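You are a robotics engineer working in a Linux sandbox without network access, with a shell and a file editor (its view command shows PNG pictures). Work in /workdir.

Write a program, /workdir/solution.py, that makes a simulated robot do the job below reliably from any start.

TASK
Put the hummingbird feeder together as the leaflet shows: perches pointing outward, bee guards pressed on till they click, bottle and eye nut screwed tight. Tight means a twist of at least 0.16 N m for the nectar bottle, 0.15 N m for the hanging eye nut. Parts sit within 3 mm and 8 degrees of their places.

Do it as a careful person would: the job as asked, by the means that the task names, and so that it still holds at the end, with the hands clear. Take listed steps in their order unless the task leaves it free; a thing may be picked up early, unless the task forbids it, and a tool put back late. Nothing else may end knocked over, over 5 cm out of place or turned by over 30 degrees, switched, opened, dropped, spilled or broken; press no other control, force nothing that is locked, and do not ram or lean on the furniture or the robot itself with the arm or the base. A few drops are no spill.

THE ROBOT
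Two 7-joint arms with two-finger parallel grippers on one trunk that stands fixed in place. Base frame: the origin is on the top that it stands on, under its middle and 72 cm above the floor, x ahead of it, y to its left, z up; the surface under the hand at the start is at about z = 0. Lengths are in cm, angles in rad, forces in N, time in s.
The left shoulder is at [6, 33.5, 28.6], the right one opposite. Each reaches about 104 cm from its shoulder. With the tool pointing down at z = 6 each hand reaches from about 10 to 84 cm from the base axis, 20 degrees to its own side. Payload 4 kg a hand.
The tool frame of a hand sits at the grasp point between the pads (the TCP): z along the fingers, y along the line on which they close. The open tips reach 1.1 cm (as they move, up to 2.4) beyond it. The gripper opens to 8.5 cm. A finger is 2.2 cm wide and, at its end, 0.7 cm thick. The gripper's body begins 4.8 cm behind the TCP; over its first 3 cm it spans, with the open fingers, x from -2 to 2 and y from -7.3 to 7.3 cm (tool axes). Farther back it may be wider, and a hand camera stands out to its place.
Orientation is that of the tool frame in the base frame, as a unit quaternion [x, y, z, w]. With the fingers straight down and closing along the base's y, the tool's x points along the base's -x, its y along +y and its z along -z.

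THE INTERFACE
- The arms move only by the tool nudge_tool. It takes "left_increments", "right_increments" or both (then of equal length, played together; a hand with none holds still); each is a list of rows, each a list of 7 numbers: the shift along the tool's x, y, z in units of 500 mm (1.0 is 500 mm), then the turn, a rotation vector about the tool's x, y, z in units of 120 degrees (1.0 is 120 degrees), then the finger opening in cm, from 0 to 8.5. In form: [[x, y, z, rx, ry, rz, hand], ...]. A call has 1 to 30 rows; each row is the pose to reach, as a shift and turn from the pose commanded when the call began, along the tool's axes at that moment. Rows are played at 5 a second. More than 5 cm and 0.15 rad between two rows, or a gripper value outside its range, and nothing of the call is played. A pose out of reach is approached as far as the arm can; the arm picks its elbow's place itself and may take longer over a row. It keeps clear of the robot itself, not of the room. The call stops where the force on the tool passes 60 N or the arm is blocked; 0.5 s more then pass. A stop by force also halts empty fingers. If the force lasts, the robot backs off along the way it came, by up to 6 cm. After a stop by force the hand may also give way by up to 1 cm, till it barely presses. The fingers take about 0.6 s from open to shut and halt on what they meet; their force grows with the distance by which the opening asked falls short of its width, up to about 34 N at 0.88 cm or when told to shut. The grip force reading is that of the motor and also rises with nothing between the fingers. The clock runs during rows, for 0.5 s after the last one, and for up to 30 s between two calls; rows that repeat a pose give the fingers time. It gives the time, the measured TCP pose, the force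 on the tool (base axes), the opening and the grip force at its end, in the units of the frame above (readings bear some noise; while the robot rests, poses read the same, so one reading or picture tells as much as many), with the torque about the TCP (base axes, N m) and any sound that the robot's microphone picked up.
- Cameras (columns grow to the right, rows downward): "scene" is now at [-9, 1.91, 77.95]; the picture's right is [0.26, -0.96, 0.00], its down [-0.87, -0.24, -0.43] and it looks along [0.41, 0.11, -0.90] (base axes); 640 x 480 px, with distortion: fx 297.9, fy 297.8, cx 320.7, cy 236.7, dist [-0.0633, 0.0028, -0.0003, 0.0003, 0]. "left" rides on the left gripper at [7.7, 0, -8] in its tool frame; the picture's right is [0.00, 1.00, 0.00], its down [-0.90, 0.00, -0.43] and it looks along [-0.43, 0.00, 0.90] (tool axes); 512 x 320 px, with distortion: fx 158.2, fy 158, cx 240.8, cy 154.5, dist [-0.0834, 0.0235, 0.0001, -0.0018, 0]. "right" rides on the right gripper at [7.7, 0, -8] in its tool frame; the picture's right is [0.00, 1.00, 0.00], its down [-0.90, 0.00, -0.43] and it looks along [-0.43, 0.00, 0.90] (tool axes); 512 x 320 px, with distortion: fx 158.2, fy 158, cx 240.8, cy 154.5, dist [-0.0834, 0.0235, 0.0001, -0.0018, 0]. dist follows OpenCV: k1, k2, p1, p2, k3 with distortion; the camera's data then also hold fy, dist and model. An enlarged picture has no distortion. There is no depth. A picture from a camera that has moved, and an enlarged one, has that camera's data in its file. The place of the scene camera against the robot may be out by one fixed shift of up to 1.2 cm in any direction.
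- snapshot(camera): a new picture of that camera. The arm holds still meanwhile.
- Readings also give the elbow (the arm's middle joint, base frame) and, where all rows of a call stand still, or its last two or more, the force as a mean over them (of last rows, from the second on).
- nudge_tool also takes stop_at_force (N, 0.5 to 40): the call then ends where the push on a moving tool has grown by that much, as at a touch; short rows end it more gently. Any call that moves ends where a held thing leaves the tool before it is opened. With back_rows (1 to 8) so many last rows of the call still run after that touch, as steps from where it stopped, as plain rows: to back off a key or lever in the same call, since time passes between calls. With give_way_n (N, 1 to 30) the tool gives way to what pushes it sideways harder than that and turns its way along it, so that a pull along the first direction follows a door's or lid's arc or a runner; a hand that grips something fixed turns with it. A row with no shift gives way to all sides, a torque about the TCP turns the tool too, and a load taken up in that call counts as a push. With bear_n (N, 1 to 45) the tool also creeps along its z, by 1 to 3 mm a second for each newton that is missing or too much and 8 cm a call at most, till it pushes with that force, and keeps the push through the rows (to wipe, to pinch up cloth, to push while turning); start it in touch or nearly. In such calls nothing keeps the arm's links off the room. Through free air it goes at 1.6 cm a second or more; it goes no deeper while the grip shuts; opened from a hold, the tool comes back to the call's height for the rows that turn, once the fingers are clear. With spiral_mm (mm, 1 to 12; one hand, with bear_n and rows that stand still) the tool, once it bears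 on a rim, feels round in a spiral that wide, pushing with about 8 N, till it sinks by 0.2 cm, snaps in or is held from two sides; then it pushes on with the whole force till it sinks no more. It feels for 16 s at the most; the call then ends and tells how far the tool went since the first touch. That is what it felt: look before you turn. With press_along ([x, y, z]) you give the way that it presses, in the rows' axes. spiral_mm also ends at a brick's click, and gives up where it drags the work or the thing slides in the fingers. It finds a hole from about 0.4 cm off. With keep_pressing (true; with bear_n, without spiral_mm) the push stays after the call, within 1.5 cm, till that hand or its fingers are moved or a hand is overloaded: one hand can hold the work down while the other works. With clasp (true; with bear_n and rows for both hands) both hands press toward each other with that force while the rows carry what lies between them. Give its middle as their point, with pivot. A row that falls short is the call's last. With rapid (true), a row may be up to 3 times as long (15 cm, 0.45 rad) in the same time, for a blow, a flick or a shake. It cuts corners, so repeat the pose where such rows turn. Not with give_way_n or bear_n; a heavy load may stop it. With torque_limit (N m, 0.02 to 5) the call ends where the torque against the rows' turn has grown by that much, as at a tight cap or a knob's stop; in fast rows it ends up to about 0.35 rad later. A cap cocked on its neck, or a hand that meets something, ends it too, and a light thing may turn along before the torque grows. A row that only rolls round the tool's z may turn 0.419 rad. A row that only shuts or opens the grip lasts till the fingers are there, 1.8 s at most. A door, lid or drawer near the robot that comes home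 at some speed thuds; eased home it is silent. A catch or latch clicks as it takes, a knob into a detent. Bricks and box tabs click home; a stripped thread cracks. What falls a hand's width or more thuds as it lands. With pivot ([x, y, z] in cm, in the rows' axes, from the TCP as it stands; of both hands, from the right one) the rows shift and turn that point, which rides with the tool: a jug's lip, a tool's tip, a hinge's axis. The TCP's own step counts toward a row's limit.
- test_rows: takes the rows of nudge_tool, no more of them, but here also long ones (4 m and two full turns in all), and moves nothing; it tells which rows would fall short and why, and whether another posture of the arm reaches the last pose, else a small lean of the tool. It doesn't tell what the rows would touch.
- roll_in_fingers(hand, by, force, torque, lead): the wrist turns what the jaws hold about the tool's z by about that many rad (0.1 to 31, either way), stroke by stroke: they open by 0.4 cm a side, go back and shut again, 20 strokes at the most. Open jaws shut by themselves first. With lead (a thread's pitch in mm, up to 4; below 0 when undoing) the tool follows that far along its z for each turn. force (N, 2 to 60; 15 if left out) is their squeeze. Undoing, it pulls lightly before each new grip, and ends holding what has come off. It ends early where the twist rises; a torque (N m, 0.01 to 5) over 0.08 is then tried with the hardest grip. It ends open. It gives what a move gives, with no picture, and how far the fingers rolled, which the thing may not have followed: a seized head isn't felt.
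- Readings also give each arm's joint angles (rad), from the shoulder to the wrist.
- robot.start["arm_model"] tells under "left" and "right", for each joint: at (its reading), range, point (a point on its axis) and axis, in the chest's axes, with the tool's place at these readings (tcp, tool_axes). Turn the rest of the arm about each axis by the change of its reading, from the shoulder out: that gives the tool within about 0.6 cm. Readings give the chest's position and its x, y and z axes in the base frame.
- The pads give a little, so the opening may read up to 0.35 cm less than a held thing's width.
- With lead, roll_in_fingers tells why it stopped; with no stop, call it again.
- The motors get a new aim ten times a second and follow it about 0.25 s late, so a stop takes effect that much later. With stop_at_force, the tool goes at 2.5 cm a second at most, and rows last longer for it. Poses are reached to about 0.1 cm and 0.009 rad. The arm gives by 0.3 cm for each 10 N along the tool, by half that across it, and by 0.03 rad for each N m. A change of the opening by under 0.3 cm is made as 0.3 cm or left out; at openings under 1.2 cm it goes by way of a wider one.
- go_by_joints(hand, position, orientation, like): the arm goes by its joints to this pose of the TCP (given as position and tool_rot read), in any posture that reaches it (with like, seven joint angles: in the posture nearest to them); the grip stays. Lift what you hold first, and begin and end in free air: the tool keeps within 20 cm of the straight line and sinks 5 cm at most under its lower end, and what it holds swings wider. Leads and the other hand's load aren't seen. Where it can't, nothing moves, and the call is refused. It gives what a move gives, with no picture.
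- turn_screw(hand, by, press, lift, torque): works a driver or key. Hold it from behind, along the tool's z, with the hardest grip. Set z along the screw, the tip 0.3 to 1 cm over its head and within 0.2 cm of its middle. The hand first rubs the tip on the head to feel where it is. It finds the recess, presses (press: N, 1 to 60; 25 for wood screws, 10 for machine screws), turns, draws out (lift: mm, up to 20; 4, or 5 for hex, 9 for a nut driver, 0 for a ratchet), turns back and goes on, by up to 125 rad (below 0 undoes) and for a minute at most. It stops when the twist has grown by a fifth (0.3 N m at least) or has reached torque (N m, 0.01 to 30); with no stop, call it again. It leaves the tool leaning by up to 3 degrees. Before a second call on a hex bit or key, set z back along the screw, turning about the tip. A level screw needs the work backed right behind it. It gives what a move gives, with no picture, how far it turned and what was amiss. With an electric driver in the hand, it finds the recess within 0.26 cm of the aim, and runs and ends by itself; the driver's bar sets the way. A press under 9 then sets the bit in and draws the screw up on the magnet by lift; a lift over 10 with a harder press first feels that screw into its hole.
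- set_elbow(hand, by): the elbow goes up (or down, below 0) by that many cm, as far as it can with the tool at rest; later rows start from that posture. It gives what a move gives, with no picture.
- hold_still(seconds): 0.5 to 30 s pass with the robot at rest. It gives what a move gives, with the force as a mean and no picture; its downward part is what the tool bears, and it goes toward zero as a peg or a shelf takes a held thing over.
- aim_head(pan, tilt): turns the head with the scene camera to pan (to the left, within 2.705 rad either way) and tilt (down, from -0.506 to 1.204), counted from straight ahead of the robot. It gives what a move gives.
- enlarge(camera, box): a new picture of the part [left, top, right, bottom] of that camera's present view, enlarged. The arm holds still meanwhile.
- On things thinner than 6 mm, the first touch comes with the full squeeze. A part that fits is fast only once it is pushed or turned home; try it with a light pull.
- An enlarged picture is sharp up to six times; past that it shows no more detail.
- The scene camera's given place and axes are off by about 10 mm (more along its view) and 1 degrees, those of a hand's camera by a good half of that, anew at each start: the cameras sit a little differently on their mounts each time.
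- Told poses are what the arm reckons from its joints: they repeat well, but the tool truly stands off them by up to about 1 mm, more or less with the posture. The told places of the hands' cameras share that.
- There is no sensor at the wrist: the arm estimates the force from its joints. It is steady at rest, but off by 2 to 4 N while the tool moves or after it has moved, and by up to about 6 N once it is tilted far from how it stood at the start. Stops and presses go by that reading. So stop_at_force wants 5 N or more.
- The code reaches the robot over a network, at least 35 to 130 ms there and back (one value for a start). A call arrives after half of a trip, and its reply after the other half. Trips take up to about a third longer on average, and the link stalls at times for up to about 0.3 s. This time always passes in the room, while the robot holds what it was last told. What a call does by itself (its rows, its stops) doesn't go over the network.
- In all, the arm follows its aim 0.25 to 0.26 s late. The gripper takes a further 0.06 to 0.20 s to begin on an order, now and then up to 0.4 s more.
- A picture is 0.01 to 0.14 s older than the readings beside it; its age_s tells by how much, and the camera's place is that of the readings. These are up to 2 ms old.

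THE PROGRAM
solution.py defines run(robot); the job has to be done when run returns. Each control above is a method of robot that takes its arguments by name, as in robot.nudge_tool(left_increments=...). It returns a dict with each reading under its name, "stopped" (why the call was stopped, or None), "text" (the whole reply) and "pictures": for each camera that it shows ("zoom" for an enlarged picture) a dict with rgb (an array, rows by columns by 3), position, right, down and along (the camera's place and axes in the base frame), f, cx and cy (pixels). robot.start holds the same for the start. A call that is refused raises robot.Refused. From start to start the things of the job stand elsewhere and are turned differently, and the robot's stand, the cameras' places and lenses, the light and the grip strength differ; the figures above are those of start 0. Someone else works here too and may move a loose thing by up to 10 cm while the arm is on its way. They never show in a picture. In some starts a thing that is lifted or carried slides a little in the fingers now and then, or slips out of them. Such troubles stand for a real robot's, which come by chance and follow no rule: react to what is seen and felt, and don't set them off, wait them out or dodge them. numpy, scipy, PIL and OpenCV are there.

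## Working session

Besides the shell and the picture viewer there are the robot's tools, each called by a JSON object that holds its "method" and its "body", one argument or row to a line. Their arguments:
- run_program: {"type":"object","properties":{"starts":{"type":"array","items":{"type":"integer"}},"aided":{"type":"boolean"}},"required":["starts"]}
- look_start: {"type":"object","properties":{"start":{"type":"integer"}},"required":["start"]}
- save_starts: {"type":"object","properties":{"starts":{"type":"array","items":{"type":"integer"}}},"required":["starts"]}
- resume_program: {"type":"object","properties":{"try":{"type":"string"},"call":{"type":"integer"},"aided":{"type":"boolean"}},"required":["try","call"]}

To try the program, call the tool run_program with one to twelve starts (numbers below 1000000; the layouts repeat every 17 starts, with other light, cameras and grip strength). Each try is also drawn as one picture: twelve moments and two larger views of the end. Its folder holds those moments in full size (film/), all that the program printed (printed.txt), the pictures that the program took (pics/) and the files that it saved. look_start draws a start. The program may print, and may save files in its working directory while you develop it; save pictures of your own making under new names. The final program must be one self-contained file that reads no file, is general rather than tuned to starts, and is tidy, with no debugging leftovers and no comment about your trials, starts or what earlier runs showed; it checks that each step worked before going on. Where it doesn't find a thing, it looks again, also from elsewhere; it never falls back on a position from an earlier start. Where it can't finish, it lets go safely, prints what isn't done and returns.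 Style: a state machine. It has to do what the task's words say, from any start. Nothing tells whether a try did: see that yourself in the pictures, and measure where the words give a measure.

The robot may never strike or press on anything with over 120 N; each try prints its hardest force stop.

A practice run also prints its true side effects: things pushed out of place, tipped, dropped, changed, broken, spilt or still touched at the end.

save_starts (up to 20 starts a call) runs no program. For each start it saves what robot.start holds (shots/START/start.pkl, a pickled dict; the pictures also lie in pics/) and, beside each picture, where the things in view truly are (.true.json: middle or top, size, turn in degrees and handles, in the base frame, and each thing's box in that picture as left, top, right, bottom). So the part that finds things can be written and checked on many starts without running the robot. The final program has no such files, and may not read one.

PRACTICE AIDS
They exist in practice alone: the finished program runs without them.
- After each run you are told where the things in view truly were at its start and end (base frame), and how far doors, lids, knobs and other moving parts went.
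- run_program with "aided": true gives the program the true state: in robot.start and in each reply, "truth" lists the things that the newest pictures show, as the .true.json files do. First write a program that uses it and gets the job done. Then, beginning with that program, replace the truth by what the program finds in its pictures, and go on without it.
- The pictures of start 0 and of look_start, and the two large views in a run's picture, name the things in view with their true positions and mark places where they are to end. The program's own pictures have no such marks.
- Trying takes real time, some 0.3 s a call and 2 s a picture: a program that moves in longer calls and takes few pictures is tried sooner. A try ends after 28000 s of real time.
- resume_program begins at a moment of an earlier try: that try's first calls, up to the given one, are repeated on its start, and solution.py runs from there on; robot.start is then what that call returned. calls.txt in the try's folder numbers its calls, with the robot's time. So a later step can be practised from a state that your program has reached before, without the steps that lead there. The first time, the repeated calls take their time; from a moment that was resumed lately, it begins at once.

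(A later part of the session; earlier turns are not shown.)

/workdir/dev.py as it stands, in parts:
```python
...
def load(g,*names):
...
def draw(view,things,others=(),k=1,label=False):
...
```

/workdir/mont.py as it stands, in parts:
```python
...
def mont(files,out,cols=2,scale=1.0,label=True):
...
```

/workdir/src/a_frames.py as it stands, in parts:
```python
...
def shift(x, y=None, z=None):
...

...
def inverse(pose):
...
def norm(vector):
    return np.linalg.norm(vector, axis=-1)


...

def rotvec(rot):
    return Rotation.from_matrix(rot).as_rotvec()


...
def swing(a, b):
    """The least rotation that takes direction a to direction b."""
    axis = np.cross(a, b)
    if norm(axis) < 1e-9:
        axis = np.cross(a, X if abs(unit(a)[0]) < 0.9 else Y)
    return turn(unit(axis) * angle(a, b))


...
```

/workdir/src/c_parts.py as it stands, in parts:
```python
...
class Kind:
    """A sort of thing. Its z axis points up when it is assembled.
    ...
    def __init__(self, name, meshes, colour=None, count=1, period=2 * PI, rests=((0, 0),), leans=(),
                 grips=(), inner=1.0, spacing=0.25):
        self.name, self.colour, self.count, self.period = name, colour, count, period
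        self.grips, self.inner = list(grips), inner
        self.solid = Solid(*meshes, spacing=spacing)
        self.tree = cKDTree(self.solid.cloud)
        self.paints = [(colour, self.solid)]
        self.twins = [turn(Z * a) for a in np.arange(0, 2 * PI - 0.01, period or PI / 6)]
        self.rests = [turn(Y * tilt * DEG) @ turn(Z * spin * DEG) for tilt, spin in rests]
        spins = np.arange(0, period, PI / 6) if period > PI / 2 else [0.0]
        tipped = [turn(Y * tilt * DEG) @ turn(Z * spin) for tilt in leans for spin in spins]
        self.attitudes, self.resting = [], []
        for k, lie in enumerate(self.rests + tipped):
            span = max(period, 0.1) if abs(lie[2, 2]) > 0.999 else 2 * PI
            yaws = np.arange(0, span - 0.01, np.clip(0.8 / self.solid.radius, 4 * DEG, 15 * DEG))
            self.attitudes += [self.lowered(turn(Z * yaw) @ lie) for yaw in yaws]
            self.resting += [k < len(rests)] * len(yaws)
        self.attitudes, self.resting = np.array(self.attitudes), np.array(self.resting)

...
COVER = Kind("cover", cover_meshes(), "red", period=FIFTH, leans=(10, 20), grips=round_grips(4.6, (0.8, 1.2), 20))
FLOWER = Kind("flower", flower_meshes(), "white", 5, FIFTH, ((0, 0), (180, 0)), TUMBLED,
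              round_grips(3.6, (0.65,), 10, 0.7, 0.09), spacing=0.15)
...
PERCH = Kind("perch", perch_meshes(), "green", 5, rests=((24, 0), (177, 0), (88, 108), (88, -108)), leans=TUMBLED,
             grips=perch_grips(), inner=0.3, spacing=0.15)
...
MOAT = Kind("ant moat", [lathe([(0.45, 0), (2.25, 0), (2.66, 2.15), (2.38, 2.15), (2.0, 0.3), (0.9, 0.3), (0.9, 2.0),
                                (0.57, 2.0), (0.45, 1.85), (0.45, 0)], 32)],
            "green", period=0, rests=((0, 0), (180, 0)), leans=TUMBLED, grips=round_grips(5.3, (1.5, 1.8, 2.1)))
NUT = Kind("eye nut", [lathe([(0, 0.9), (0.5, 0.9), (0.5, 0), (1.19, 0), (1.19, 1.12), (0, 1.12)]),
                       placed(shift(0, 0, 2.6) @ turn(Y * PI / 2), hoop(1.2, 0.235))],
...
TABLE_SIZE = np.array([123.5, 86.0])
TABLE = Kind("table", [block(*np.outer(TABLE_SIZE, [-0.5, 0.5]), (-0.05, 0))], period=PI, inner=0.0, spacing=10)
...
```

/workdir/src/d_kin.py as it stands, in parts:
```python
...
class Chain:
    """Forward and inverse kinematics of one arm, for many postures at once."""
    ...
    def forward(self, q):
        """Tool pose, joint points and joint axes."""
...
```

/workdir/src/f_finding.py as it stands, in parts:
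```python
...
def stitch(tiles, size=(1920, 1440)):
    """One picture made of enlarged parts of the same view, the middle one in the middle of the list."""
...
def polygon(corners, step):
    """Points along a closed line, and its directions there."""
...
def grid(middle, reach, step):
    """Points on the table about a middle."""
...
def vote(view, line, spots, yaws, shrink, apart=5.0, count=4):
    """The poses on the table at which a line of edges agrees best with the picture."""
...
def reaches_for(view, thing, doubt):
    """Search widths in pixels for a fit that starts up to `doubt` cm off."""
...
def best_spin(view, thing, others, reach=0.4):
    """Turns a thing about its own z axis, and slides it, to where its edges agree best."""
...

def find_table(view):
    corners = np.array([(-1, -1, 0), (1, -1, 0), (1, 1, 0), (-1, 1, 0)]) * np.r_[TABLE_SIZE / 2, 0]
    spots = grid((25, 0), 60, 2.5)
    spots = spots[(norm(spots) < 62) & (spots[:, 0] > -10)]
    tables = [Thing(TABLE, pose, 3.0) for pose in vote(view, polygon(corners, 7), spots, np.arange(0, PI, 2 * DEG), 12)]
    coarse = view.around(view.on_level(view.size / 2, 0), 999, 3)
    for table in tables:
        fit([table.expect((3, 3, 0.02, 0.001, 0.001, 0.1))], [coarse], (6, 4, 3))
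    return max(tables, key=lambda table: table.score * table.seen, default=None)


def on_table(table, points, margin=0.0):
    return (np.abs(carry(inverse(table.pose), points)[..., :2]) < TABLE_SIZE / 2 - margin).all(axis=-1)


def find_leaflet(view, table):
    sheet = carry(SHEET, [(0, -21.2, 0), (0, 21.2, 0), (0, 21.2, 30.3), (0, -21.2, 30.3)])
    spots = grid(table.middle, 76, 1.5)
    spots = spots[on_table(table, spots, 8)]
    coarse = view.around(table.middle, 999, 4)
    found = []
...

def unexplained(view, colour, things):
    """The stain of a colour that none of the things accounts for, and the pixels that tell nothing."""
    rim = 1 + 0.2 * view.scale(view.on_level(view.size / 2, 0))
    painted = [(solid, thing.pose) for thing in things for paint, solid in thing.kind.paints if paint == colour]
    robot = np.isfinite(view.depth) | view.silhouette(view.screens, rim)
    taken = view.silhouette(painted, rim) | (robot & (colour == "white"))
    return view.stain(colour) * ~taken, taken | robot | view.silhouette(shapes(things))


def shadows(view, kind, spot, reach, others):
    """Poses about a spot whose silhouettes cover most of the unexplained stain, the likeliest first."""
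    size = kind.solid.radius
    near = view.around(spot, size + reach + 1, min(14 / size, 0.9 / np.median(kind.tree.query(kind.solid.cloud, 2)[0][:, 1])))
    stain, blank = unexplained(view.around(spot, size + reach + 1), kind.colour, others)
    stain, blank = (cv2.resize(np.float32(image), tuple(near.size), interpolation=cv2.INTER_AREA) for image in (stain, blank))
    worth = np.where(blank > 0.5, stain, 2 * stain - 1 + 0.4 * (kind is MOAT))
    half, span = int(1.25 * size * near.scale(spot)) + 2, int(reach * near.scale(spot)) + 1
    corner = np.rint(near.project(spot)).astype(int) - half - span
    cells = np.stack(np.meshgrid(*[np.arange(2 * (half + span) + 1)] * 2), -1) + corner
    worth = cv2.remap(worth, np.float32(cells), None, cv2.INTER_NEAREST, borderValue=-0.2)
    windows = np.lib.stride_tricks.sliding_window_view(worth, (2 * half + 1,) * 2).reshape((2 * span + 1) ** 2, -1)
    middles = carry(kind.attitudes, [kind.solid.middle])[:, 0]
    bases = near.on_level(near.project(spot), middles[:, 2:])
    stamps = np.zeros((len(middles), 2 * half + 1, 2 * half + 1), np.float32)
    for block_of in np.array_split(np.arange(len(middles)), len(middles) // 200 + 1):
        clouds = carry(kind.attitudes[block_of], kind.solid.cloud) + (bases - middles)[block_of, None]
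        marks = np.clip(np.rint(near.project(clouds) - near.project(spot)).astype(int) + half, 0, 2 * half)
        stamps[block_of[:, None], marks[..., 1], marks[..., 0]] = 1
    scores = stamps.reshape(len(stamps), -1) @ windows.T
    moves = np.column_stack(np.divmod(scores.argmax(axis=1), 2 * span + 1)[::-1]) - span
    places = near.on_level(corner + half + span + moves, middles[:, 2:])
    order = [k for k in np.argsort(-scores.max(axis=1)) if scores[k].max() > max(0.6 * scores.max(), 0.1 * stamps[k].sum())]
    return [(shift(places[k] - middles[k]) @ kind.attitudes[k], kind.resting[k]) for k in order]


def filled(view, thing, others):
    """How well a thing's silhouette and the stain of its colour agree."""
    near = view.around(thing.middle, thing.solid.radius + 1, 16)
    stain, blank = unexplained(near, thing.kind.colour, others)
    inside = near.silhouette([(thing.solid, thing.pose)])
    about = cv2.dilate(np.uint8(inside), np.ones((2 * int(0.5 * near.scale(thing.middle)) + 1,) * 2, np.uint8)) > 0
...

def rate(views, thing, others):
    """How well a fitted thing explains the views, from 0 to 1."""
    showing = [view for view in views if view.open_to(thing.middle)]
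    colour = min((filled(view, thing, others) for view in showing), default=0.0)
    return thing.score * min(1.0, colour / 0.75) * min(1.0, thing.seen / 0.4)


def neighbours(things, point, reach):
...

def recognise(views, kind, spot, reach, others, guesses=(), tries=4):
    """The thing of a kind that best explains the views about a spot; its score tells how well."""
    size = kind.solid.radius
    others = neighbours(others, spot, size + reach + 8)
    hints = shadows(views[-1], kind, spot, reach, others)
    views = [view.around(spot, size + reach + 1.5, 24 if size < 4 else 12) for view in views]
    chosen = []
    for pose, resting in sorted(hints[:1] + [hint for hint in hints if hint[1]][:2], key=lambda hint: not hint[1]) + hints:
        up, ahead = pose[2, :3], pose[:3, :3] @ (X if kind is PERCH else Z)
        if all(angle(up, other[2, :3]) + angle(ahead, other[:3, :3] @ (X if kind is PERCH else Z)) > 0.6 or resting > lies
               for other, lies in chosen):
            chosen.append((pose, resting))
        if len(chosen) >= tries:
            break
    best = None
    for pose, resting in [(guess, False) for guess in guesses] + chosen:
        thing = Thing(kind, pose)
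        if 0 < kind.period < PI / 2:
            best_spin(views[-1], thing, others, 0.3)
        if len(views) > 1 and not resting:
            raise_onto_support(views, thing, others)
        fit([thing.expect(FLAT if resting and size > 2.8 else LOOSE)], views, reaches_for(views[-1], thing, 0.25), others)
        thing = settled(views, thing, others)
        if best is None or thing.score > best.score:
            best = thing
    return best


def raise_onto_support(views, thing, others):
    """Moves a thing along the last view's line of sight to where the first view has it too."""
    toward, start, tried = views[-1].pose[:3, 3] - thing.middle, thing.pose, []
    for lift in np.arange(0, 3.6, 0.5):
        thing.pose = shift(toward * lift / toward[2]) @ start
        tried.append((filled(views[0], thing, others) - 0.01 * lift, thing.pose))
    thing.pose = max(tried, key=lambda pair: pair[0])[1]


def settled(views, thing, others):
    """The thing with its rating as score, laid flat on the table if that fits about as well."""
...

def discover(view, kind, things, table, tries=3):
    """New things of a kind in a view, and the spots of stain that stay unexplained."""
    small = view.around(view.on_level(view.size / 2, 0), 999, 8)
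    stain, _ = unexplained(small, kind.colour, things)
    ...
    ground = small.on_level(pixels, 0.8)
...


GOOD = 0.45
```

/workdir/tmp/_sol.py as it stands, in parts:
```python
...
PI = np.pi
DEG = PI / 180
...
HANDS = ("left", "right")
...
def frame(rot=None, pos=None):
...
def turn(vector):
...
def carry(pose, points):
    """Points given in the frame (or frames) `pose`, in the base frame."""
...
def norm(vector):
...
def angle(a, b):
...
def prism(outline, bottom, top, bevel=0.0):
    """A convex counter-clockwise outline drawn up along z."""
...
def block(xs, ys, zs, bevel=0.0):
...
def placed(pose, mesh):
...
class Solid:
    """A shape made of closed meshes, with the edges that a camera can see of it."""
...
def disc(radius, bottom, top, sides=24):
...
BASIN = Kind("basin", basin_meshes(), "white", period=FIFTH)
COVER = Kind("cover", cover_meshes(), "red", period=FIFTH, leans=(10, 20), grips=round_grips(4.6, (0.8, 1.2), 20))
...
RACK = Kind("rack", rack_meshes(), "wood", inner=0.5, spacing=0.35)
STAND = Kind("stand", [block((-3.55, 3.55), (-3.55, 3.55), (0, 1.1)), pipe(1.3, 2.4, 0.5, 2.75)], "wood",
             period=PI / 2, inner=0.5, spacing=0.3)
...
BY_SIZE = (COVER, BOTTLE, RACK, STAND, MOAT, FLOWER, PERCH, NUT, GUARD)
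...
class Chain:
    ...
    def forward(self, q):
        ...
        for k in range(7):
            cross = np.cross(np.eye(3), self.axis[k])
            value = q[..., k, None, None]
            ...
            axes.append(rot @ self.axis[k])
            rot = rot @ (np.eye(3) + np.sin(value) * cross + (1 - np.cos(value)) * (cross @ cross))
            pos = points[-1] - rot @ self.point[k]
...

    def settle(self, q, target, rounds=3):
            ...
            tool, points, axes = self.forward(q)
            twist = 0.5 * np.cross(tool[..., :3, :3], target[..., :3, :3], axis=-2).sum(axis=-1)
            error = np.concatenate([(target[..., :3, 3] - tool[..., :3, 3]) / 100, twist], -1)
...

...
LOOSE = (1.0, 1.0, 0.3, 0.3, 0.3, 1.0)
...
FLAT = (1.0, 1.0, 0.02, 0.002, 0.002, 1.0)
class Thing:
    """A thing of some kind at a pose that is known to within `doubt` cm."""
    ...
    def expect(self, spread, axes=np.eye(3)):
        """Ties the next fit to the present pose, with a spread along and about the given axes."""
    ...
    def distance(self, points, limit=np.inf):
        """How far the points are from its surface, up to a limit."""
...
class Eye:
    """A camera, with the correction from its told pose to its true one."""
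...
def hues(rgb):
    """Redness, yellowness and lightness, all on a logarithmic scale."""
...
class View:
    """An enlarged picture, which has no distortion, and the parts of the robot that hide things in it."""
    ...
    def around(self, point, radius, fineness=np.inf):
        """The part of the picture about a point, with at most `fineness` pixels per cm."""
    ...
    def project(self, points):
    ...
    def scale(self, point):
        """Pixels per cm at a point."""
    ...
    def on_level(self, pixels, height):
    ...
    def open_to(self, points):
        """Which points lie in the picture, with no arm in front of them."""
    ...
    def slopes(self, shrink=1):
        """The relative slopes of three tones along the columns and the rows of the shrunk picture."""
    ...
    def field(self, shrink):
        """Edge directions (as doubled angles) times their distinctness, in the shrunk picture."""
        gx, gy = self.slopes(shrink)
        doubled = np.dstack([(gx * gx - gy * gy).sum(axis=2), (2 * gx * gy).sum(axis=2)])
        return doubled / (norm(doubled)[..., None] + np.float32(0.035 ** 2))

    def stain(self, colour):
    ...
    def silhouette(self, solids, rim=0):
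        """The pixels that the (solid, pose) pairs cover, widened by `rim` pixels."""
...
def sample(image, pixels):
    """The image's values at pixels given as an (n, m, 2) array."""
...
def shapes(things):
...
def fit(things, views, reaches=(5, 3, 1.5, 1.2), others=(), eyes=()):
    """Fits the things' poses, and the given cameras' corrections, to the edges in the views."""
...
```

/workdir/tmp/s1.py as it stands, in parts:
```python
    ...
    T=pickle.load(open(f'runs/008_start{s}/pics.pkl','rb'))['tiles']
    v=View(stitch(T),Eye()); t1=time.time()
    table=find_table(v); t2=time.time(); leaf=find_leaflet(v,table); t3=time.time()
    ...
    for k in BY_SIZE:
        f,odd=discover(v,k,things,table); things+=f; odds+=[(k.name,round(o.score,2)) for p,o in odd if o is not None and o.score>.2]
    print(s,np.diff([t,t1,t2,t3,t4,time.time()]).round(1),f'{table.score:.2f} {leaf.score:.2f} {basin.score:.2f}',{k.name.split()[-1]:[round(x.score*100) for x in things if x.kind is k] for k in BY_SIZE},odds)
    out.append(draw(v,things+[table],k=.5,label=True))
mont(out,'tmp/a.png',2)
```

View /workdir/tmp/a.png

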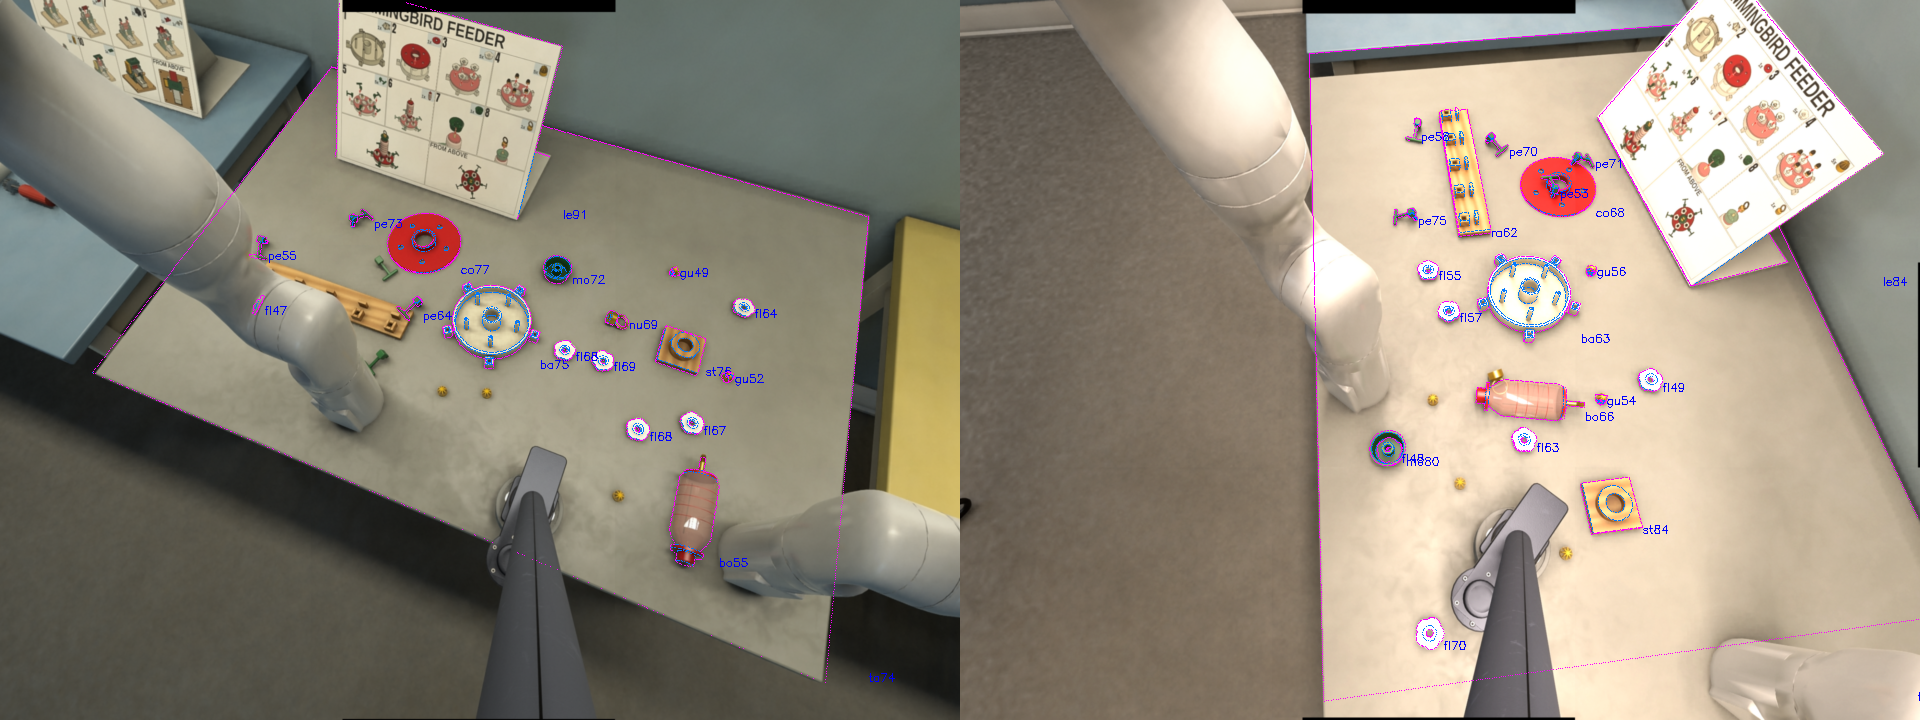

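```bash
cd /workdir; cat >> src/d_kin.py <<'E'


# ---------------------------------------------------------------- the robot's body, as balls (x, y, z, radius)

OPEN = 8.5


def tip_reach(opening):
    """How far the finger tips stand beyond the tool point."""
    return np.sqrt(5.715 ** 2 - (opening / 2 - 0.55) ** 2) - 3.27


def beads(start, end, radius, count):
    return [(*point, radius) for point in np.linspace(start, end, count)]


def finger_balls(opening):
    """Both fingers' last 4 cm, in the tool frame."""
    y, z = opening / 2, tip_reach(opening)
    one = [ball for back in (0.36, 0.9, 1.45) for ball in beads((-0.77, y + 0.36, z - back), (0.77, y + 0.36, z - back), 0.41, 4)]
    one += [(x, y + 0.65, z - back, 0.72) for x in (-0.55, 0.55) for back in (2.2, 3.0)]
    return np.vstack([one, np.multiply(one, (1, -1, 1, 1))])


def hand_balls(opening):
    """The hand with its fingers and cameras, in the tool frame."""
    y, z, shut = opening / 2, tip_reach(opening), 1 - opening / OPEN
    knuckle, elbow = np.array([0, y + 2.4, z - 5.2]), np.array([0, 6.2 - 0.7 * shut, -8.7 + 2.3 * shut])
    one = [(x, y + 1.0, z - 4.2, 1.1) for x in (-0.95, 0.95)] + beads(knuckle, elbow, 1.45, 3)
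    one += [(x, y / 2 + 1.1, z / 2 - 6.1, 1.4) for x in (-0.95, 0.95)] + [(0, 1.6, -8.9, 3.3)]
    one += [(-4.0, 1.0, -10.8, 2.2), (-4.0, 1.0, -13.8, 2.2), (5.9, 3.2, -15.8, 2.5)]
    middle = [(0, 0, -11.6, 4.6), (0, 0, -15.5, 4.6), (5.9, 0, -15.8, 2.5), (5.3, 0, -10.8, 1.6), (8.3, 0, -9.3, 2.6)]
    return np.vstack([finger_balls(opening), one, np.multiply(one, (1, -1, 1, 1)), middle])


def hand_screens(opening):
    """Solids that stand for the hand where its own camera sees it, in the tool frame."""
    y, z = opening / 2, tip_reach(opening)
    meshes = [block((-1.15, 1.15), (y - 0.03, y + 0.78), (z - 3.8, z + 0.05)),
              block((-1.3, 1.3), (y + 0.3, y + 1.45), (z - 4.5, z - 1.2))]
    sideways = frame(np.column_stack([Y, Z, X]))
    meshes.append(placed(sideways, prism([(y + 1.4, z - 3.0), (y - 0.05, z - 3.8), (0.6 * y, -8), (7.5, -8), (y + 3.3, z - 4.6)], -2, 2)))
    meshes += [placed(turn(Z * PI), mesh) for mesh in meshes] + [disc(3.9, -12, -7.2, 12), block((-2, 2), (-2, 2), (-8, -6.1))]
    return [Solid(mesh, spacing=20) for mesh in meshes]


def moved_balls(poses, balls):
    centres = carry(poses, balls[:, :3])
    return np.concatenate([centres, np.broadcast_to(balls[:, 3:], (*centres.shape[:-1], 1))], -1)


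def link_balls(points):
    """The upper arm, the forearm and the wrist, from the joint points."""
    shoulder, elbow, wrist, flange = (points[..., k, None, :] for k in (1, 3, 5, 6))
    links = [(shoulder, elbow, np.linspace(0.35, 1, 6), 6.6), (elbow, wrist, np.linspace(0.2, 1, 6), 5.4),
             (wrist, flange, np.array([0.5, 1.0]), 4.6)]
    return np.concatenate([np.concatenate([start + (end - start) * shares[:, None],
                                           np.full((*points.shape[:-2], len(shares), 1), radius)], -1)
                           for start, end, shares, radius in links], -2)


def column_balls(chain):
    """An arm's fixed foot and its shoulder."""
    x, y, z = chain.shoulder
    return np.array(beads((x, y, 0), (x, y, 18), 4.85, 10) + beads((x - 3.5, y, 1), (x - 3.5, y, 7), 3.0, 3)
                    + [(x, y, z - 5, 5.8), (x, y, z + 1, 6.4)])


MAST = np.array([(0, 0, 0.5, 5.3), (0, 0, 3.5, 5.3), (0, 0, 7, 4.8), (-8, 0, 10, 4.0), (-12, 0, 78, 9.0)]
                + beads((-5, 0, 10.5), (4.8, 0, 10.5), 3.4, 5) + beads((0, 0, 12), (-16.5, 0, 76), 2.6, 24))
E
cat > tmp/b1.py <<'E'
import sys; sys.path.insert(0,'.')
from dev import *
load(globals(),'a','b','c','d','e','f')
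P7=pickle.load(open('runs/007_start17/pics.pkl','rb'))
st=pickle.load(open('shots/0/start.pkl','rb'))
chest=frame(np.array(st['chest axes']).T,st['chest position']); CH={h:Chain(st['arm_model'][h],chest) for h in HANDS}
def allballs(r):
    B=[MAST]
    for h in HANDS:
        T,p,_=CH[h].forward(np.array(r[h+'_joint angles'])); B+=[link_balls(p),column_balls(CH[h]),moved_balls(T,hand_balls(r[h+'_grip_width']))]
    return np.vstack(B)
def outline(im,mask):
    cs,_=cv2.findContours(np.uint8(mask),cv2.RETR_LIST,cv2.CHAIN_APPROX_NONE); im=im[:,:,::-1].copy(); cv2.drawContours(im,cs,-1,(0,255,255),1); return im
if __name__=='__main__':
    out=[]
    for k in (0,3,5):
        p=P7['grip'][k]; v=View(p,Eye(),balls=allballs(p['reading'])); out.append(outline(p['rgb'],np.isfinite(v.depth))[60:380,100:612])
    E=Eye(); E.fix=pickle.load(open('tmp/cal17b.pkl','rb'))[0]
    for p in P7['fingers'][:3]:
        v=View(p,E); out.append(outline(p['rgb'],v.silhouette([(s,p['tool']) for s in hand_screens(p['open'])])))
    p=P7['mast'][0]; v=View(p,Eye(),balls=allballs(p['reading'])); out.append(outline(p['rgb'],np.isfinite(v.depth)))
    p=P7['mast'][1]; v=View(p,Eye(),balls=allballs(p['reading'])); out.append(outline(p['rgb'],np.isfinite(v.depth)))
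    T=pickle.load(open('runs/008_start24/pics.pkl','rb'))['tiles']; p=stitch(T); v=View(p,Eye(),balls=allballs(p['reading']))
    out.append(outline(cv2.resize(p['rgb'],(427,320),interpolation=cv2.INTER_AREA),cv2.resize(np.uint8(np.isfinite(v.depth)),(427,320))))
    mont(out,'tmp/a.png',3)
E
python tmp/b1.py
```

```text
(no output)
```

View /workdir/tmp/a.png

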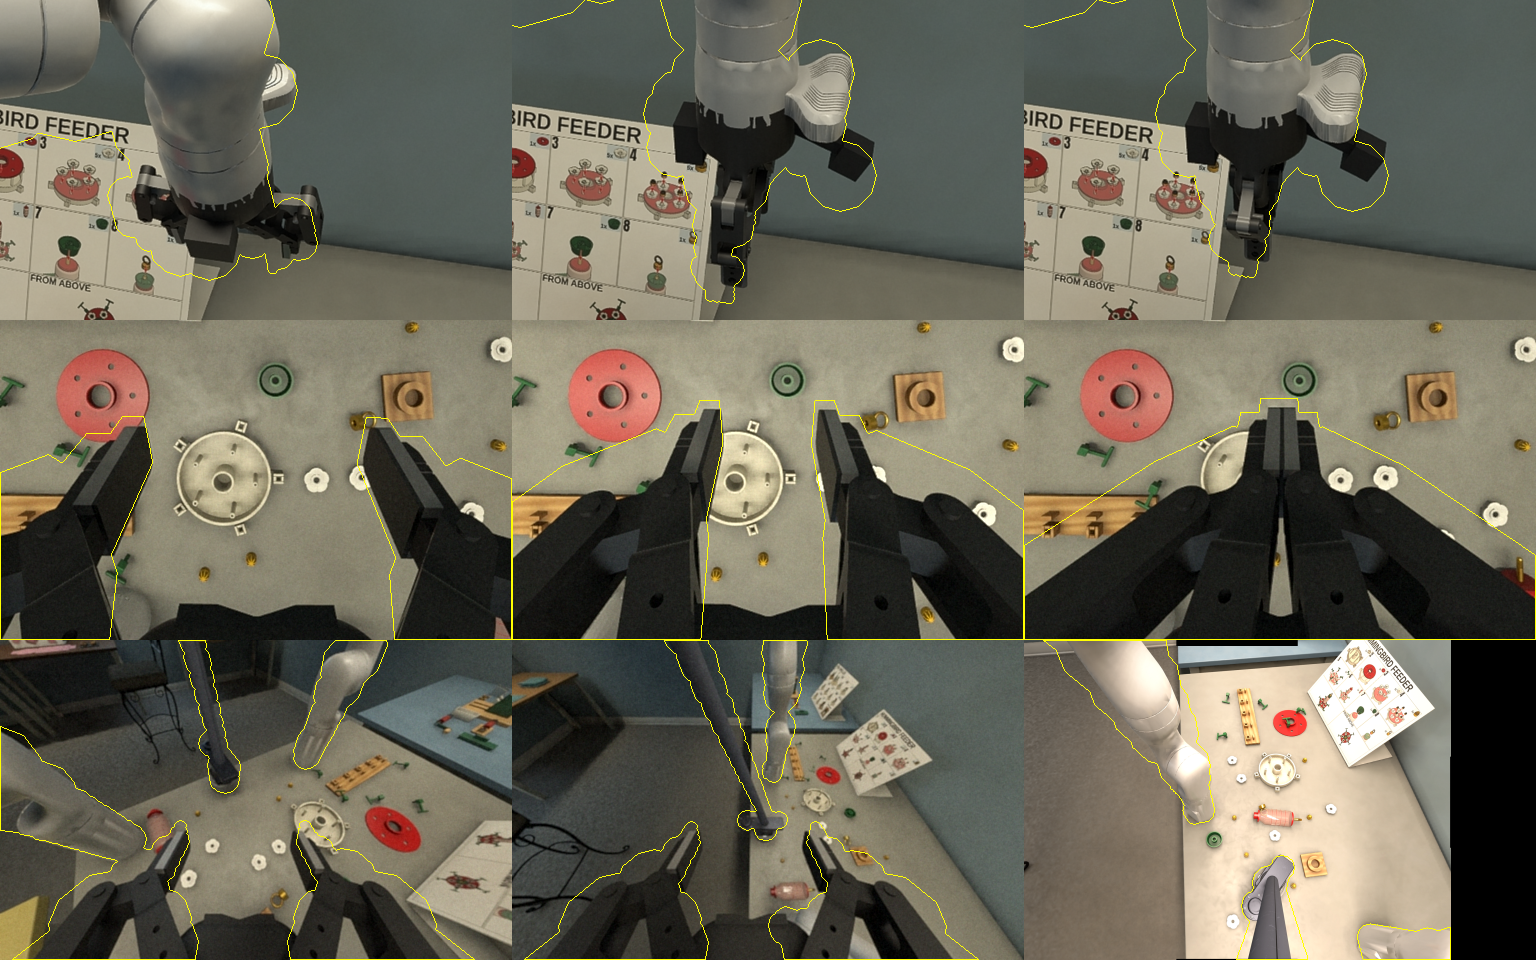

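```bash
cd /workdir; python - <<'E'
s=open('src/d_kin.py').read()
a=s.index('    meshes = [block((-1.15'); b=s.index('def moved_balls')
s=s[:a]+'''    sideways = frame(np.column_stack([Y, Z, X]))
    links = [([(y + 0.75, z - 0.9), (y + 0.3, z - 0.9), (y + 0.3, z - 4.6), (y + 1.45, z - 4.6), (y + 1.4, z - 2.0)], 1.15),
             ([(y + 1.4, z - 3.5), (y, z - 3.8), (0.6 * y, -8), (7.4, -8), (y + 3.2, z - 4.7)], 1.2),
             ([(y + 1.4, z - 3.9), (y, z - 3.9), (0.6, -7.8), (2.1, -7.8)], 2.0)]
    meshes = [block((-1.13, 1.13), (y - 0.03, y + 0.75), (z - 3.8, z + 0.03))]
    meshes += [placed(sideways, prism(outline, -half, half)) for outline, half in links]
    meshes += [placed(turn(Z * PI), mesh) for mesh in meshes] + [block((-3.2, 3.2), (-2.5, 2.5), (-8, -6.2))]
    return [Solid(mesh, spacing=20) for mesh in meshes]


'''+s[b:]
s=s.replace("(8.3, 0, -9.3, 2.6)]","(8.4, 0, -9.6, 2.5)]")
open('src/d_kin.py','w').write(s)
s=open('src/c_parts.py').read()
s=s.replace('''NUT = Kind(''','''MOAT.paints.append(("white", MOAT.solid))
NUT = Kind(''').replace('''        self.paints = [(colour''','''        self.spacing, self.paints = spacing, [(colour''')
s=s.replace('FLOWER = Kind(','COVER.paints.append(("white", Solid(disc(1.9, 0, 1.4))))\nFLOWER = Kind(')
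open('src/c_parts.py','w').write(s)
s=open('src/f_finding.py').read()
a=s.index('def find_table'); b=s.index('def on_table')
s=s[:a]+'''def find_table(view):
    corners = np.array([(-1, -1, 0), (1, -1, 0), (1, 1, 0), (-1, 1, 0)]) * np.r_[TABLE_SIZE / 2, 0]
    spots = grid((25, 0), 60, 2.5)
    spots = spots[(norm(spots) < 62) & (spots[:, 0] > -10)]
    coarse = view.around(view.on_level(view.size / 2, 0), 999, 3)
    tones = np.dstack(hues(coarse.rgb))

    def tones_at(points):
        return sample(tones, coarse.project(points[coarse.open_to(points)])[None])[0]

    grey = np.median(tones_at(grid((25, 0), 20, 2)), axis=0)
    tables = [Thing(TABLE, pose, 3.0) for pose in vote(view, polygon(corners, 7), spots, np.arange(0, PI, 2 * DEG), 12, count=6)]
    for table in tables:
        fit([table.expect((3, 3, 0.02, 0.001, 0.001, 0.1))], [coarse], (6, 4, 3))
        border = tones_at(np.vstack([carry(table.pose, polygon(corners - inset * np.sign(corners), 2)[0]) for inset in (3, 6)]))
        table.score *= table.seen * np.mean((np.abs(border - grey) < (0.07, 0.07, 0.6)).all(axis=1)) ** 3
    return max(tables, key=lambda table: table.score, default=None)


'''+s[b:]
s=s.replace("min(14 / size, 0.9 / np.median(kind.tree.query(kind.solid.cloud, 2)[0][:, 1])))","min(14 / size, 0.8 / kind.spacing))")
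a=s.index('def recognise'); b=s.index('def raise_onto')
s=s[:a]+'''def varied(hints, kind, count):
    """The likeliest of the hints that differ from each other, those at rest first."""
    long_axis = X if kind is PERCH else Z
    chosen = []
    for pose, resting in [hint for hint in hints if hint[1]][:1] + hints[:300]:
        if len(chosen) < count and all(
                angle(pose[2, :3], other[2, :3]) + angle(pose[:3, :3] @ long_axis, other[:3, :3] @ long_axis) > 0.6
                for other, _ in chosen):
            chosen.append((pose, resting))
    return chosen


def recognise(views, kind, spot, reach, others, guesses=(), tries=4):
    """The thing of a kind that best explains the views about a spot; its score tells how well."""
    size = kind.solid.radius
    others = neighbours(others, spot, size + reach + 8)
    hints = varied(shadows(views[-1], kind, spot, reach, others), kind, tries)
    views = [view.around(spot, size + reach + 1.5, 24 if size < 4 else 12) for view in views]
    best = None
    for pose, resting in [(guess, False) for guess in guesses] + hints:
        thing = Thing(kind, pose)
        if size < 4 and views[-1].scale(spot) < 14:
            thing.score = filled(views[-1], thing, others) - (0.1 if resting else 0.2)
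        else:
            if 0 < kind.period < PI / 2:
                best_spin(views[-1], thing, others, 0.3 + 0.04 * size)
            if len(views) > 1 and not resting:
                raise_onto_support(views, thing, others)
            fit([thing.expect(FLAT if resting and size > 4 else LOOSE)], views,
                reaches_for(views[-1], thing, 0.2 + 0.03 * size), others)
            thing = settled(views, thing, others)
        if best is None or thing.score > best.score:
            best = thing
        if best.score > 0.65 and kind.period < PI:
            break
    return best


'''+s[b:]
s=s.replace("return thing.score * min(1.0, colour / 0.75)","return thing.score * min(1.0, colour / 0.7)")
open('src/f_finding.py','w').write(s)
s=open('tmp/s1.py').read()
s=s.replace("load(globals(),'a','b','c','d','e','f')","exec(open('tmp/b1.py').read().split('if __name__')[0])").replace("View(stitch(T),Eye())","View(stitch(T),Eye(),balls=allballs(T[0]['reading']))").replace("round(o.score,2)","round(o.score*100)")
open('tmp/s1.py','w').write(s)
E
python -m cProfile -s cumtime tmp/s1.py 17 24 | head -48 | cut -c1-330 | grep -v importlib
```

```text
17 [ 2.6  2.5  2.3  3.2 22.8] 0.68 0.90 0.75 {'cover': [77], 'bottle': [56], 'rack': [71], 'stand': [75], 'moat': [78, 89], 'flower': [81, 82, 81, 81, 82, 70, 49], 'perch': [66, 49, 74, 53], 'nut': [58], 'guard': [71, 70, 47, 55, 54]} [('flower', 40)]
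24 [ 2.4  2.4  2.4  2.9 23.5] 0.23 0.85 0.63 {'cover': [67], 'bottle': [66], 'rack': [67], 'stand': [84], 'moat': [62], 'flower': [68, 78, 77, 68, 67, 63, 173], 'perch': [70, 53, 68, 76, 57], 'nut': [], 'guard': [66, 68, 53, 48]} [('eye nut', 44)]
         3006521 function calls (2988768 primitive calls) in 71.020 seconds

   Ordered by: cumulative time

   ncalls  tottime  percall  cumtime  percall filename:lineno(function)
    530/1    0.017    0.000   71.037   71.037 {built-in method builtins.exec}
        1    0.030    0.030   71.037   71.037 s1.py:1(<module>)
       18    2.191    0.122   46.234    2.569 _sol.py:1153(discover)
       71    0.012    0.000   25.988    0.366 _sol.py:1103(recognise)
       71    5.405    0.076   21.487    0.303 _sol.py:1044(shadows)
   174475   14.366    0.000   14.366    0.000 {method 'reduce' of 'numpy.ufunc' objects}
        8    4.195    0.524    8.621    1.078 _sol.py:945(vote)
    90006    0.106    0.000    7.020    0.000 {method 'max' of 'numpy.ndarray' objects}
    90006    0.056    0.000    6.914    0.000 _methods.py:41(_amax)
      142    6.393    0.045    6.393    0.045 {GaussianBlur}
      426    0.289    0.001    6.140    0.014 _sol.py:753(__init__)
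        2    0.001    0.001    5.924    2.962 _sol.py:1020(find_basin)
    15199    0.063    0.000    5.883    0.000 _sol.py:58(norm)
    15199    2.012    0.000    5.815    0.000 _linalg.py:2623(norm)
    23679    5.327    0.000    5.510    0.000 _sol.py:52(carry)
       15    0.006    0.000    5.380    0.359 _sol.py:972(best_spin)
      195    0.017    0.000    5.351    0.027 _sol.py:835(slide)
     1211    0.008    0.000    5.187    0.004 _sol.py:648(project)
     1704    2.050    0.001    4.984    0.003 _sol.py:731(hidden)
        2    0.003    0.001    4.924    2.462 _sol.py:982(find_table)
    20749    4.783    0.000    4.783    0.000 _sol.py:645(pixels)
        2    0.008    0.004    4.747    2.373 _sol.py:1005(find_leaflet)
       61    0.251    0.004    4.632    0.076 _sol.py:845(fit)
        2    1.414    0.707    4.564    2.282 _sol.py:910(stitch)
       72    0.011    0.000    4.227    0.059 __init__.py:1(<module>)
      626    1.183    0.002    3.465    0.006 _sol.py:659(on_level)
      190    0.163    0.001    2.924    0.015 _sol.py:1035(unexplained)
      203    0.172    0.001    2.644    0.013 _sol.py:683(field)
       22    0.695    0.032    2.403    0.109 _sol.py:1001(on_table)
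     4773    0.022    0.000    2.399    0.001 _sol.py:642(local)
        1    0.001    0.001    2.335    2.335 dev.py:6(load)
      821    2.019    0.002    2.292    0.003 _sol.py:655(rays)
        1    0.001    0.001    2.277    2.277 _sol.py:1(<module>)
      626    0.484    0.001    2.051    0.003 _sol.py:673(slopes)
      195    0.056    0.000    1.728    0.009 _sol.py:817(best_shift)
     1990    0.015    0.000    1.686    0.001 {method 'any' of 'numpy.ndarray' objects}
      194    0.194    0.001    1.681    0.009 _sol.py:689(stain)
     2145    0.006    0.000    1.673    0.001 _methods.py:57(_any)
```

```bash
cd /workdir; python - <<'E'
s=open('src/a_frames.py').read()
s=s.replace("    return np.linalg.norm(vector, axis=-1)","    return np.sqrt(np.einsum(\"...i,...i\", vector, vector))")
s=s.replace('''def rotvec(rot):''','''def cross(a, b):
    a, b = np.asarray(a), np.asarray(b)
    return a[..., [1, 2, 0]] * b[..., [2, 0, 1]] - a[..., [2, 0, 1]] * b[..., [1, 2, 0]]


def rotvec(rot):''').replace("np.cross(","cross(")
open('src/a_frames.py','w').write(s)
for f in ('b_solids','d_kin','e_vision'):
    s=open(f'src/{f}.py').read()
    s=s.replace("cross = np.cross(np.eye(3), self.axis[k])","skew = cross(np.eye(3), self.axis[k])").replace("np.sin(value) * cross + (1 - np.cos(value)) * (cross @ cross)","np.sin(value) * skew + (1 - np.cos(value)) * (skew @ skew)")
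    s=s.replace("np.cross(tool[..., :3, :3], target[..., :3, :3], axis=-2).sum(axis=-1)","sum(cross(tool[..., :3, k], target[..., :3, k]) for k in range(3))").replace("np.cross(","cross(")
    if f=='e_vision':
        s=s.replace('''        gx, gy = self.slopes(shrink)
        doubled = np.dstack([(gx * gx - gy * gy).sum(axis=2), (2 * gx * gy).sum(axis=2)])
        return doubled / (norm(doubled)[..., None] + np.float32(0.035 ** 2))
''','''        if ("field", shrink) not in self.made:
            gx, gy = self.slopes(shrink)
            doubled = np.dstack([(gx * gx - gy * gy).sum(axis=2), (2 * gx * gy).sum(axis=2)])
            self.made["field", shrink] = doubled / (norm(doubled)[..., None] + np.float32(0.035 ** 2))
        return self.made["field", shrink]
''')
    open(f'src/{f}.py','w').write(s)
s=open('src/f_finding.py').read()
a=s.index('def unexplained'); b=s.index('def rate(')
s=s[:a]+'''def unexplained(view, colour, things):
    """The stain of a colour that none of the things accounts for, and the pixels that tell nothing."""
    rim = 1 + 0.2 * view.scale(view.on_level(view.size / 2, 0))
    painted = [(solid, thing.pose) for thing in things for paint, solid in thing.kind.paints if paint == colour]
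    robot = np.isfinite(view.depth) | view.silhouette(view.screens, rim)
    taken = view.silhouette(painted, rim) | (robot & (colour == "white"))
    tall = [thing for thing in things if thing.kind not in (COVER, RACK, STAND, BASIN)]
    return view.stain(colour) * ~taken, taken | robot | view.silhouette(shapes(tall))


def shadows(view, kind, spot, reach, others):
    """Poses about a spot whose silhouettes cover most of the unexplained stain, the likeliest first."""
    size = kind.solid.radius
    near = view.around(spot, size + reach + 1, min(14 / size, 0.8 / kind.spacing))
    stain, blank = (cv2.resize(np.float32(image), tuple(near.size), interpolation=cv2.INTER_AREA)
                    for image in unexplained(view.around(spot, size + reach + 1, 16), kind.colour, others))
    worth = np.where(blank > 0.5, 1.2 * stain - 0.2, 2 * stain - 1 + 0.4 * (kind is MOAT))
    half, span = int(1.25 * size * near.scale(spot)) + 2, int(reach * near.scale(spot)) + 1
    corner = np.rint(near.project(spot)).astype(int) - half - span
    cells = np.stack(np.meshgrid(*[np.arange(2 * (half + span) + 1)] * 2), -1) + corner
    worth = cv2.remap(worth, np.float32(cells), None, cv2.INTER_NEAREST, borderValue=-0.1)
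    windows = np.lib.stride_tricks.sliding_window_view(worth, (2 * half + 1,) * 2).reshape((2 * span + 1) ** 2, -1)
    middles = carry(kind.attitudes, [kind.solid.middle])[:, 0]
    poses = kind.attitudes.copy()
    poses[:, :3, 3] += near.on_level(near.project(spot), middles[:, 2:]) - middles
    lens = np.column_stack([near.focal * np.eye(3, 2), np.r_[near.centre - near.project(spot) + half + 0.5, 1]])
    cameras = np.float32(lens @ (inverse(near.pose) @ poses)[:, :3])
    cloud = np.float32(np.vstack([kind.solid.cloud.T, np.ones(len(kind.solid.cloud))]))
    stamps = np.zeros((len(poses), (2 * half + 1) ** 2), np.float32)
    for batch in np.array_split(np.arange(len(poses)), len(poses) // 100 + 1):
        rays = cameras[batch] @ cloud
        marks = np.clip(rays[:, :2] / np.maximum(rays[:, 2:], 1), 0, 2 * half).astype(np.int32)
        stamps[batch[:, None], marks[:, 1] * (2 * half + 1) + marks[:, 0]] = 1
    scores = stamps @ windows.T
    moves = np.column_stack(np.divmod(scores.argmax(axis=1), 2 * span + 1)[::-1]) - span
    places, scores = near.on_level(corner + half + span + moves, middles[:, 2:]), scores.max(axis=1)
    likely = scores > np.maximum(0.6 * scores.max(), 0.1 * stamps.sum(axis=1))
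    return [(shift(places[k] - middles[k]) @ kind.attitudes[k], kind.resting[k]) for k in np.argsort(-scores) if likely[k]]


def filled(view, thing, others):
    """How well a thing's silhouette and the stain of its colour agree."""
    near = view.around(thing.middle, thing.solid.radius + 1, 16)
    stain, blank = unexplained(near, thing.kind.colour, others)
    inside = near.silhouette([(thing.solid, thing.pose)])
    about = cv2.dilate(np.uint8(inside), np.ones((2 * int(0.5 * near.scale(thing.middle)) + 1,) * 2, np.uint8)) > 0
    telling = inside & (~blank | (stain > 0.5))
    return stain[telling].sum() / (max(telling.sum(), 0.6 * inside.sum()) + 0.5 * stain[about & ~inside].sum() + 4)


'''+s[b:]
a=s.index('def discover'); b=s.index('GOOD =')
s=s[:a]+'''def discover(view, kind, things, table):
    """New things of a kind in a view, and the spots of stain that stay unexplained."""
    middle = view.on_level(view.size / 2, 0)
    small = view.around(middle, 999, 2.5)
    stain = unexplained(view.around(middle, 999, 8), kind.colour, things)[0]
    ground = small.on_level(np.stack(np.meshgrid(*map(np.arange, small.size)), -1), 0.8)
    stain = cv2.resize(stain, tuple(small.size), interpolation=cv2.INTER_AREA) * on_table(table, ground, 1.0)
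    size = kind.solid.radius
    found, odd = [], []
    for _ in range(2 * kind.count + 2):
        density = cv2.GaussianBlur(stain, (0, 0), min(0.5 * size, 2.0) * small.scale(middle))
        row, column = np.unravel_index(density.argmax(), density.shape)
        if density[row, column] < (0.09 if kind in (PERCH, NUT) else 0.16):
            break
        spot = ground[row, column]
        thing = recognise([view], kind, spot, 0.8 * size + 0.3, [*things, *found], tries=3)
        if thing is not None and thing.score > GOOD and not clashes(thing, [*things, *found]):
            found.append(thing)
            stain[small.silhouette(shapes([thing]), 1) | (norm(ground - spot) < 0.4)] = 0
        else:
            odd.append(spot)
            stain[norm(ground - spot) < max(size, 2.0)] = 0
    return found, odd


def clashes(thing, others):
    """Whether much of a thing would lie in the same place as another."""
    return any(np.mean(other.distance(thing.cloud[::7], 0.3) < 0.2) > 0.45 for other in neighbours(others, thing.middle, 0))


'''+s[b:]
open('src/f_finding.py','w').write(s)
s=open('tmp/s1.py').read()
s=s.replace("odds+=[(k.name,round(o.score*100)) for p,o in odd if o is not None and o.score>.2]","odds+=[k.name.split()[-1][:2] for p in odd]").replace("for k in BY_SIZE},odds)","for k in BY_SIZE},' '.join(odds))").replace("out.append(draw(v,things+[table],k=.5,label=True))","out.append(draw(v,things+[table],k=.45,label=True)[:,110:750])").replace("'tmp/a.png',2)","'tmp/a.png',3)")
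open('tmp/s1.py','w').write(s)
E
python tmp/s1.py 17 18 19 20 21 22 23 24 25 | tr -d "'"
```

```text
17 [2.7 2.7 2.6 2.8 7.4] 0.68 0.90 0.75 {cover: [77], bottle: [49], rack: [71], stand: [76], moat: [78], flower: [81, 82, 80, 80, 81, 54], perch: [66, 82, 61, 54], nut: [58], guard: [73, 74, 46, 54, 55]} co co ra st mo mo mo fl fl fl pe nu nu nu
18 [3.2 3.1 2.8 3.  6. ] 0.40 0.74 0.53 {cover: [70], bottle: [68], rack: [66], stand: [65], moat: [81], flower: [82, 85, 83, 80, 78], perch: [72, 71, 66, 68, 60], nut: [49], guard: [75, 75, 74, 72, 62]} co co ra ra st mo mo mo fl fl fl fl fl fl fl nu nu nu
19 [2.3 2.  1.6 1.8 4.6] 0.22 0.77 0.43 {cover: [66], bottle: [66], rack: [54], stand: [62], moat: [74], flower: [81, 82, 81, 80, 80, 74, 46], perch: [67, 64], nut: [], guard: [68, 52, 64, 73, 47]} co co ra ra st st mo mo fl fl fl fl fl pe pe nu nu nu nu gu
20 [2.2 1.9 1.7 2.5 5.8] 0.36 0.76 0.70 {cover: [75], bottle: [71], rack: [58], stand: [86], moat: [77], flower: [85, 81, 82, 78, 78, 56, 53, 60, 58], perch: [55, 63, 51], nut: [65], guard: [74, 71, 71, 71, 69]} co ra st mo mo mo fl fl fl pe pe nu nu nu gu gu gu gu gu gu
21 [2.  2.6 2.4 2.2 5.5] 0.51 0.89 0.77 {cover: [77], bottle: [57], rack: [78], stand: [87], moat: [79], flower: [81, 76, 77, 78, 74, 54, 46, 53, 48, 56], perch: [64, 74, 63, 61], nut: [65], guard: [65, 62, 69, 61]} co co ra st mo mo mo fl fl pe nu nu nu gu
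22 [2.  1.9 2.1 2.  4.6] 0.48 0.81 0.63 {cover: [78], bottle: [], rack: [71], stand: [84], moat: [83], flower: [65, 81, 79], perch: [63, 60, 67, 70, 53], nut: [68], guard: [73, 66, 71, 51]} ra ra st mo mo mo fl fl fl fl fl nu nu nu gu
23 [2.5 1.8 2.  2.3 5.7] 0.38 0.62 0.47 {cover: [46], bottle: [], rack: [61], stand: [55], moat: [74], flower: [77, 77, 77, 75, 78, 53, 51, 56], perch: [62, 61], nut: [], guard: [63, 55, 56, 64, 66, 48]} co co bo ra st mo mo mo fl fl fl fl pe pe nu nu nu nu gu gu
24 [2.1 1.8 1.8 2.1 4.9] 0.23 0.85 0.63 {cover: [68], bottle: [66], rack: [67], stand: [84], moat: [62], flower: [68, 81, 76, 70, 67, 55], perch: [70, 68, 52, 58], nut: [], guard: [66, 68, 47, 53]} co co ra mo mo mo fl fl fl fl fl pe nu nu nu nu gu gu
25 [2.3 2.3 1.8 2.2 5.6] 0.35 0.70 0.50 {cover: [56], bottle: [68], rack: [47], stand: [82], moat: [52], flower: [80, 81, 80, 78, 80, 57, 68], perch: [70, 74, 73, 74, 67], nut: [], guard: [72, 62, 69, 74, 49, 66]} co ra ra st mo mo mo fl fl fl fl fl nu nu nu nu
```

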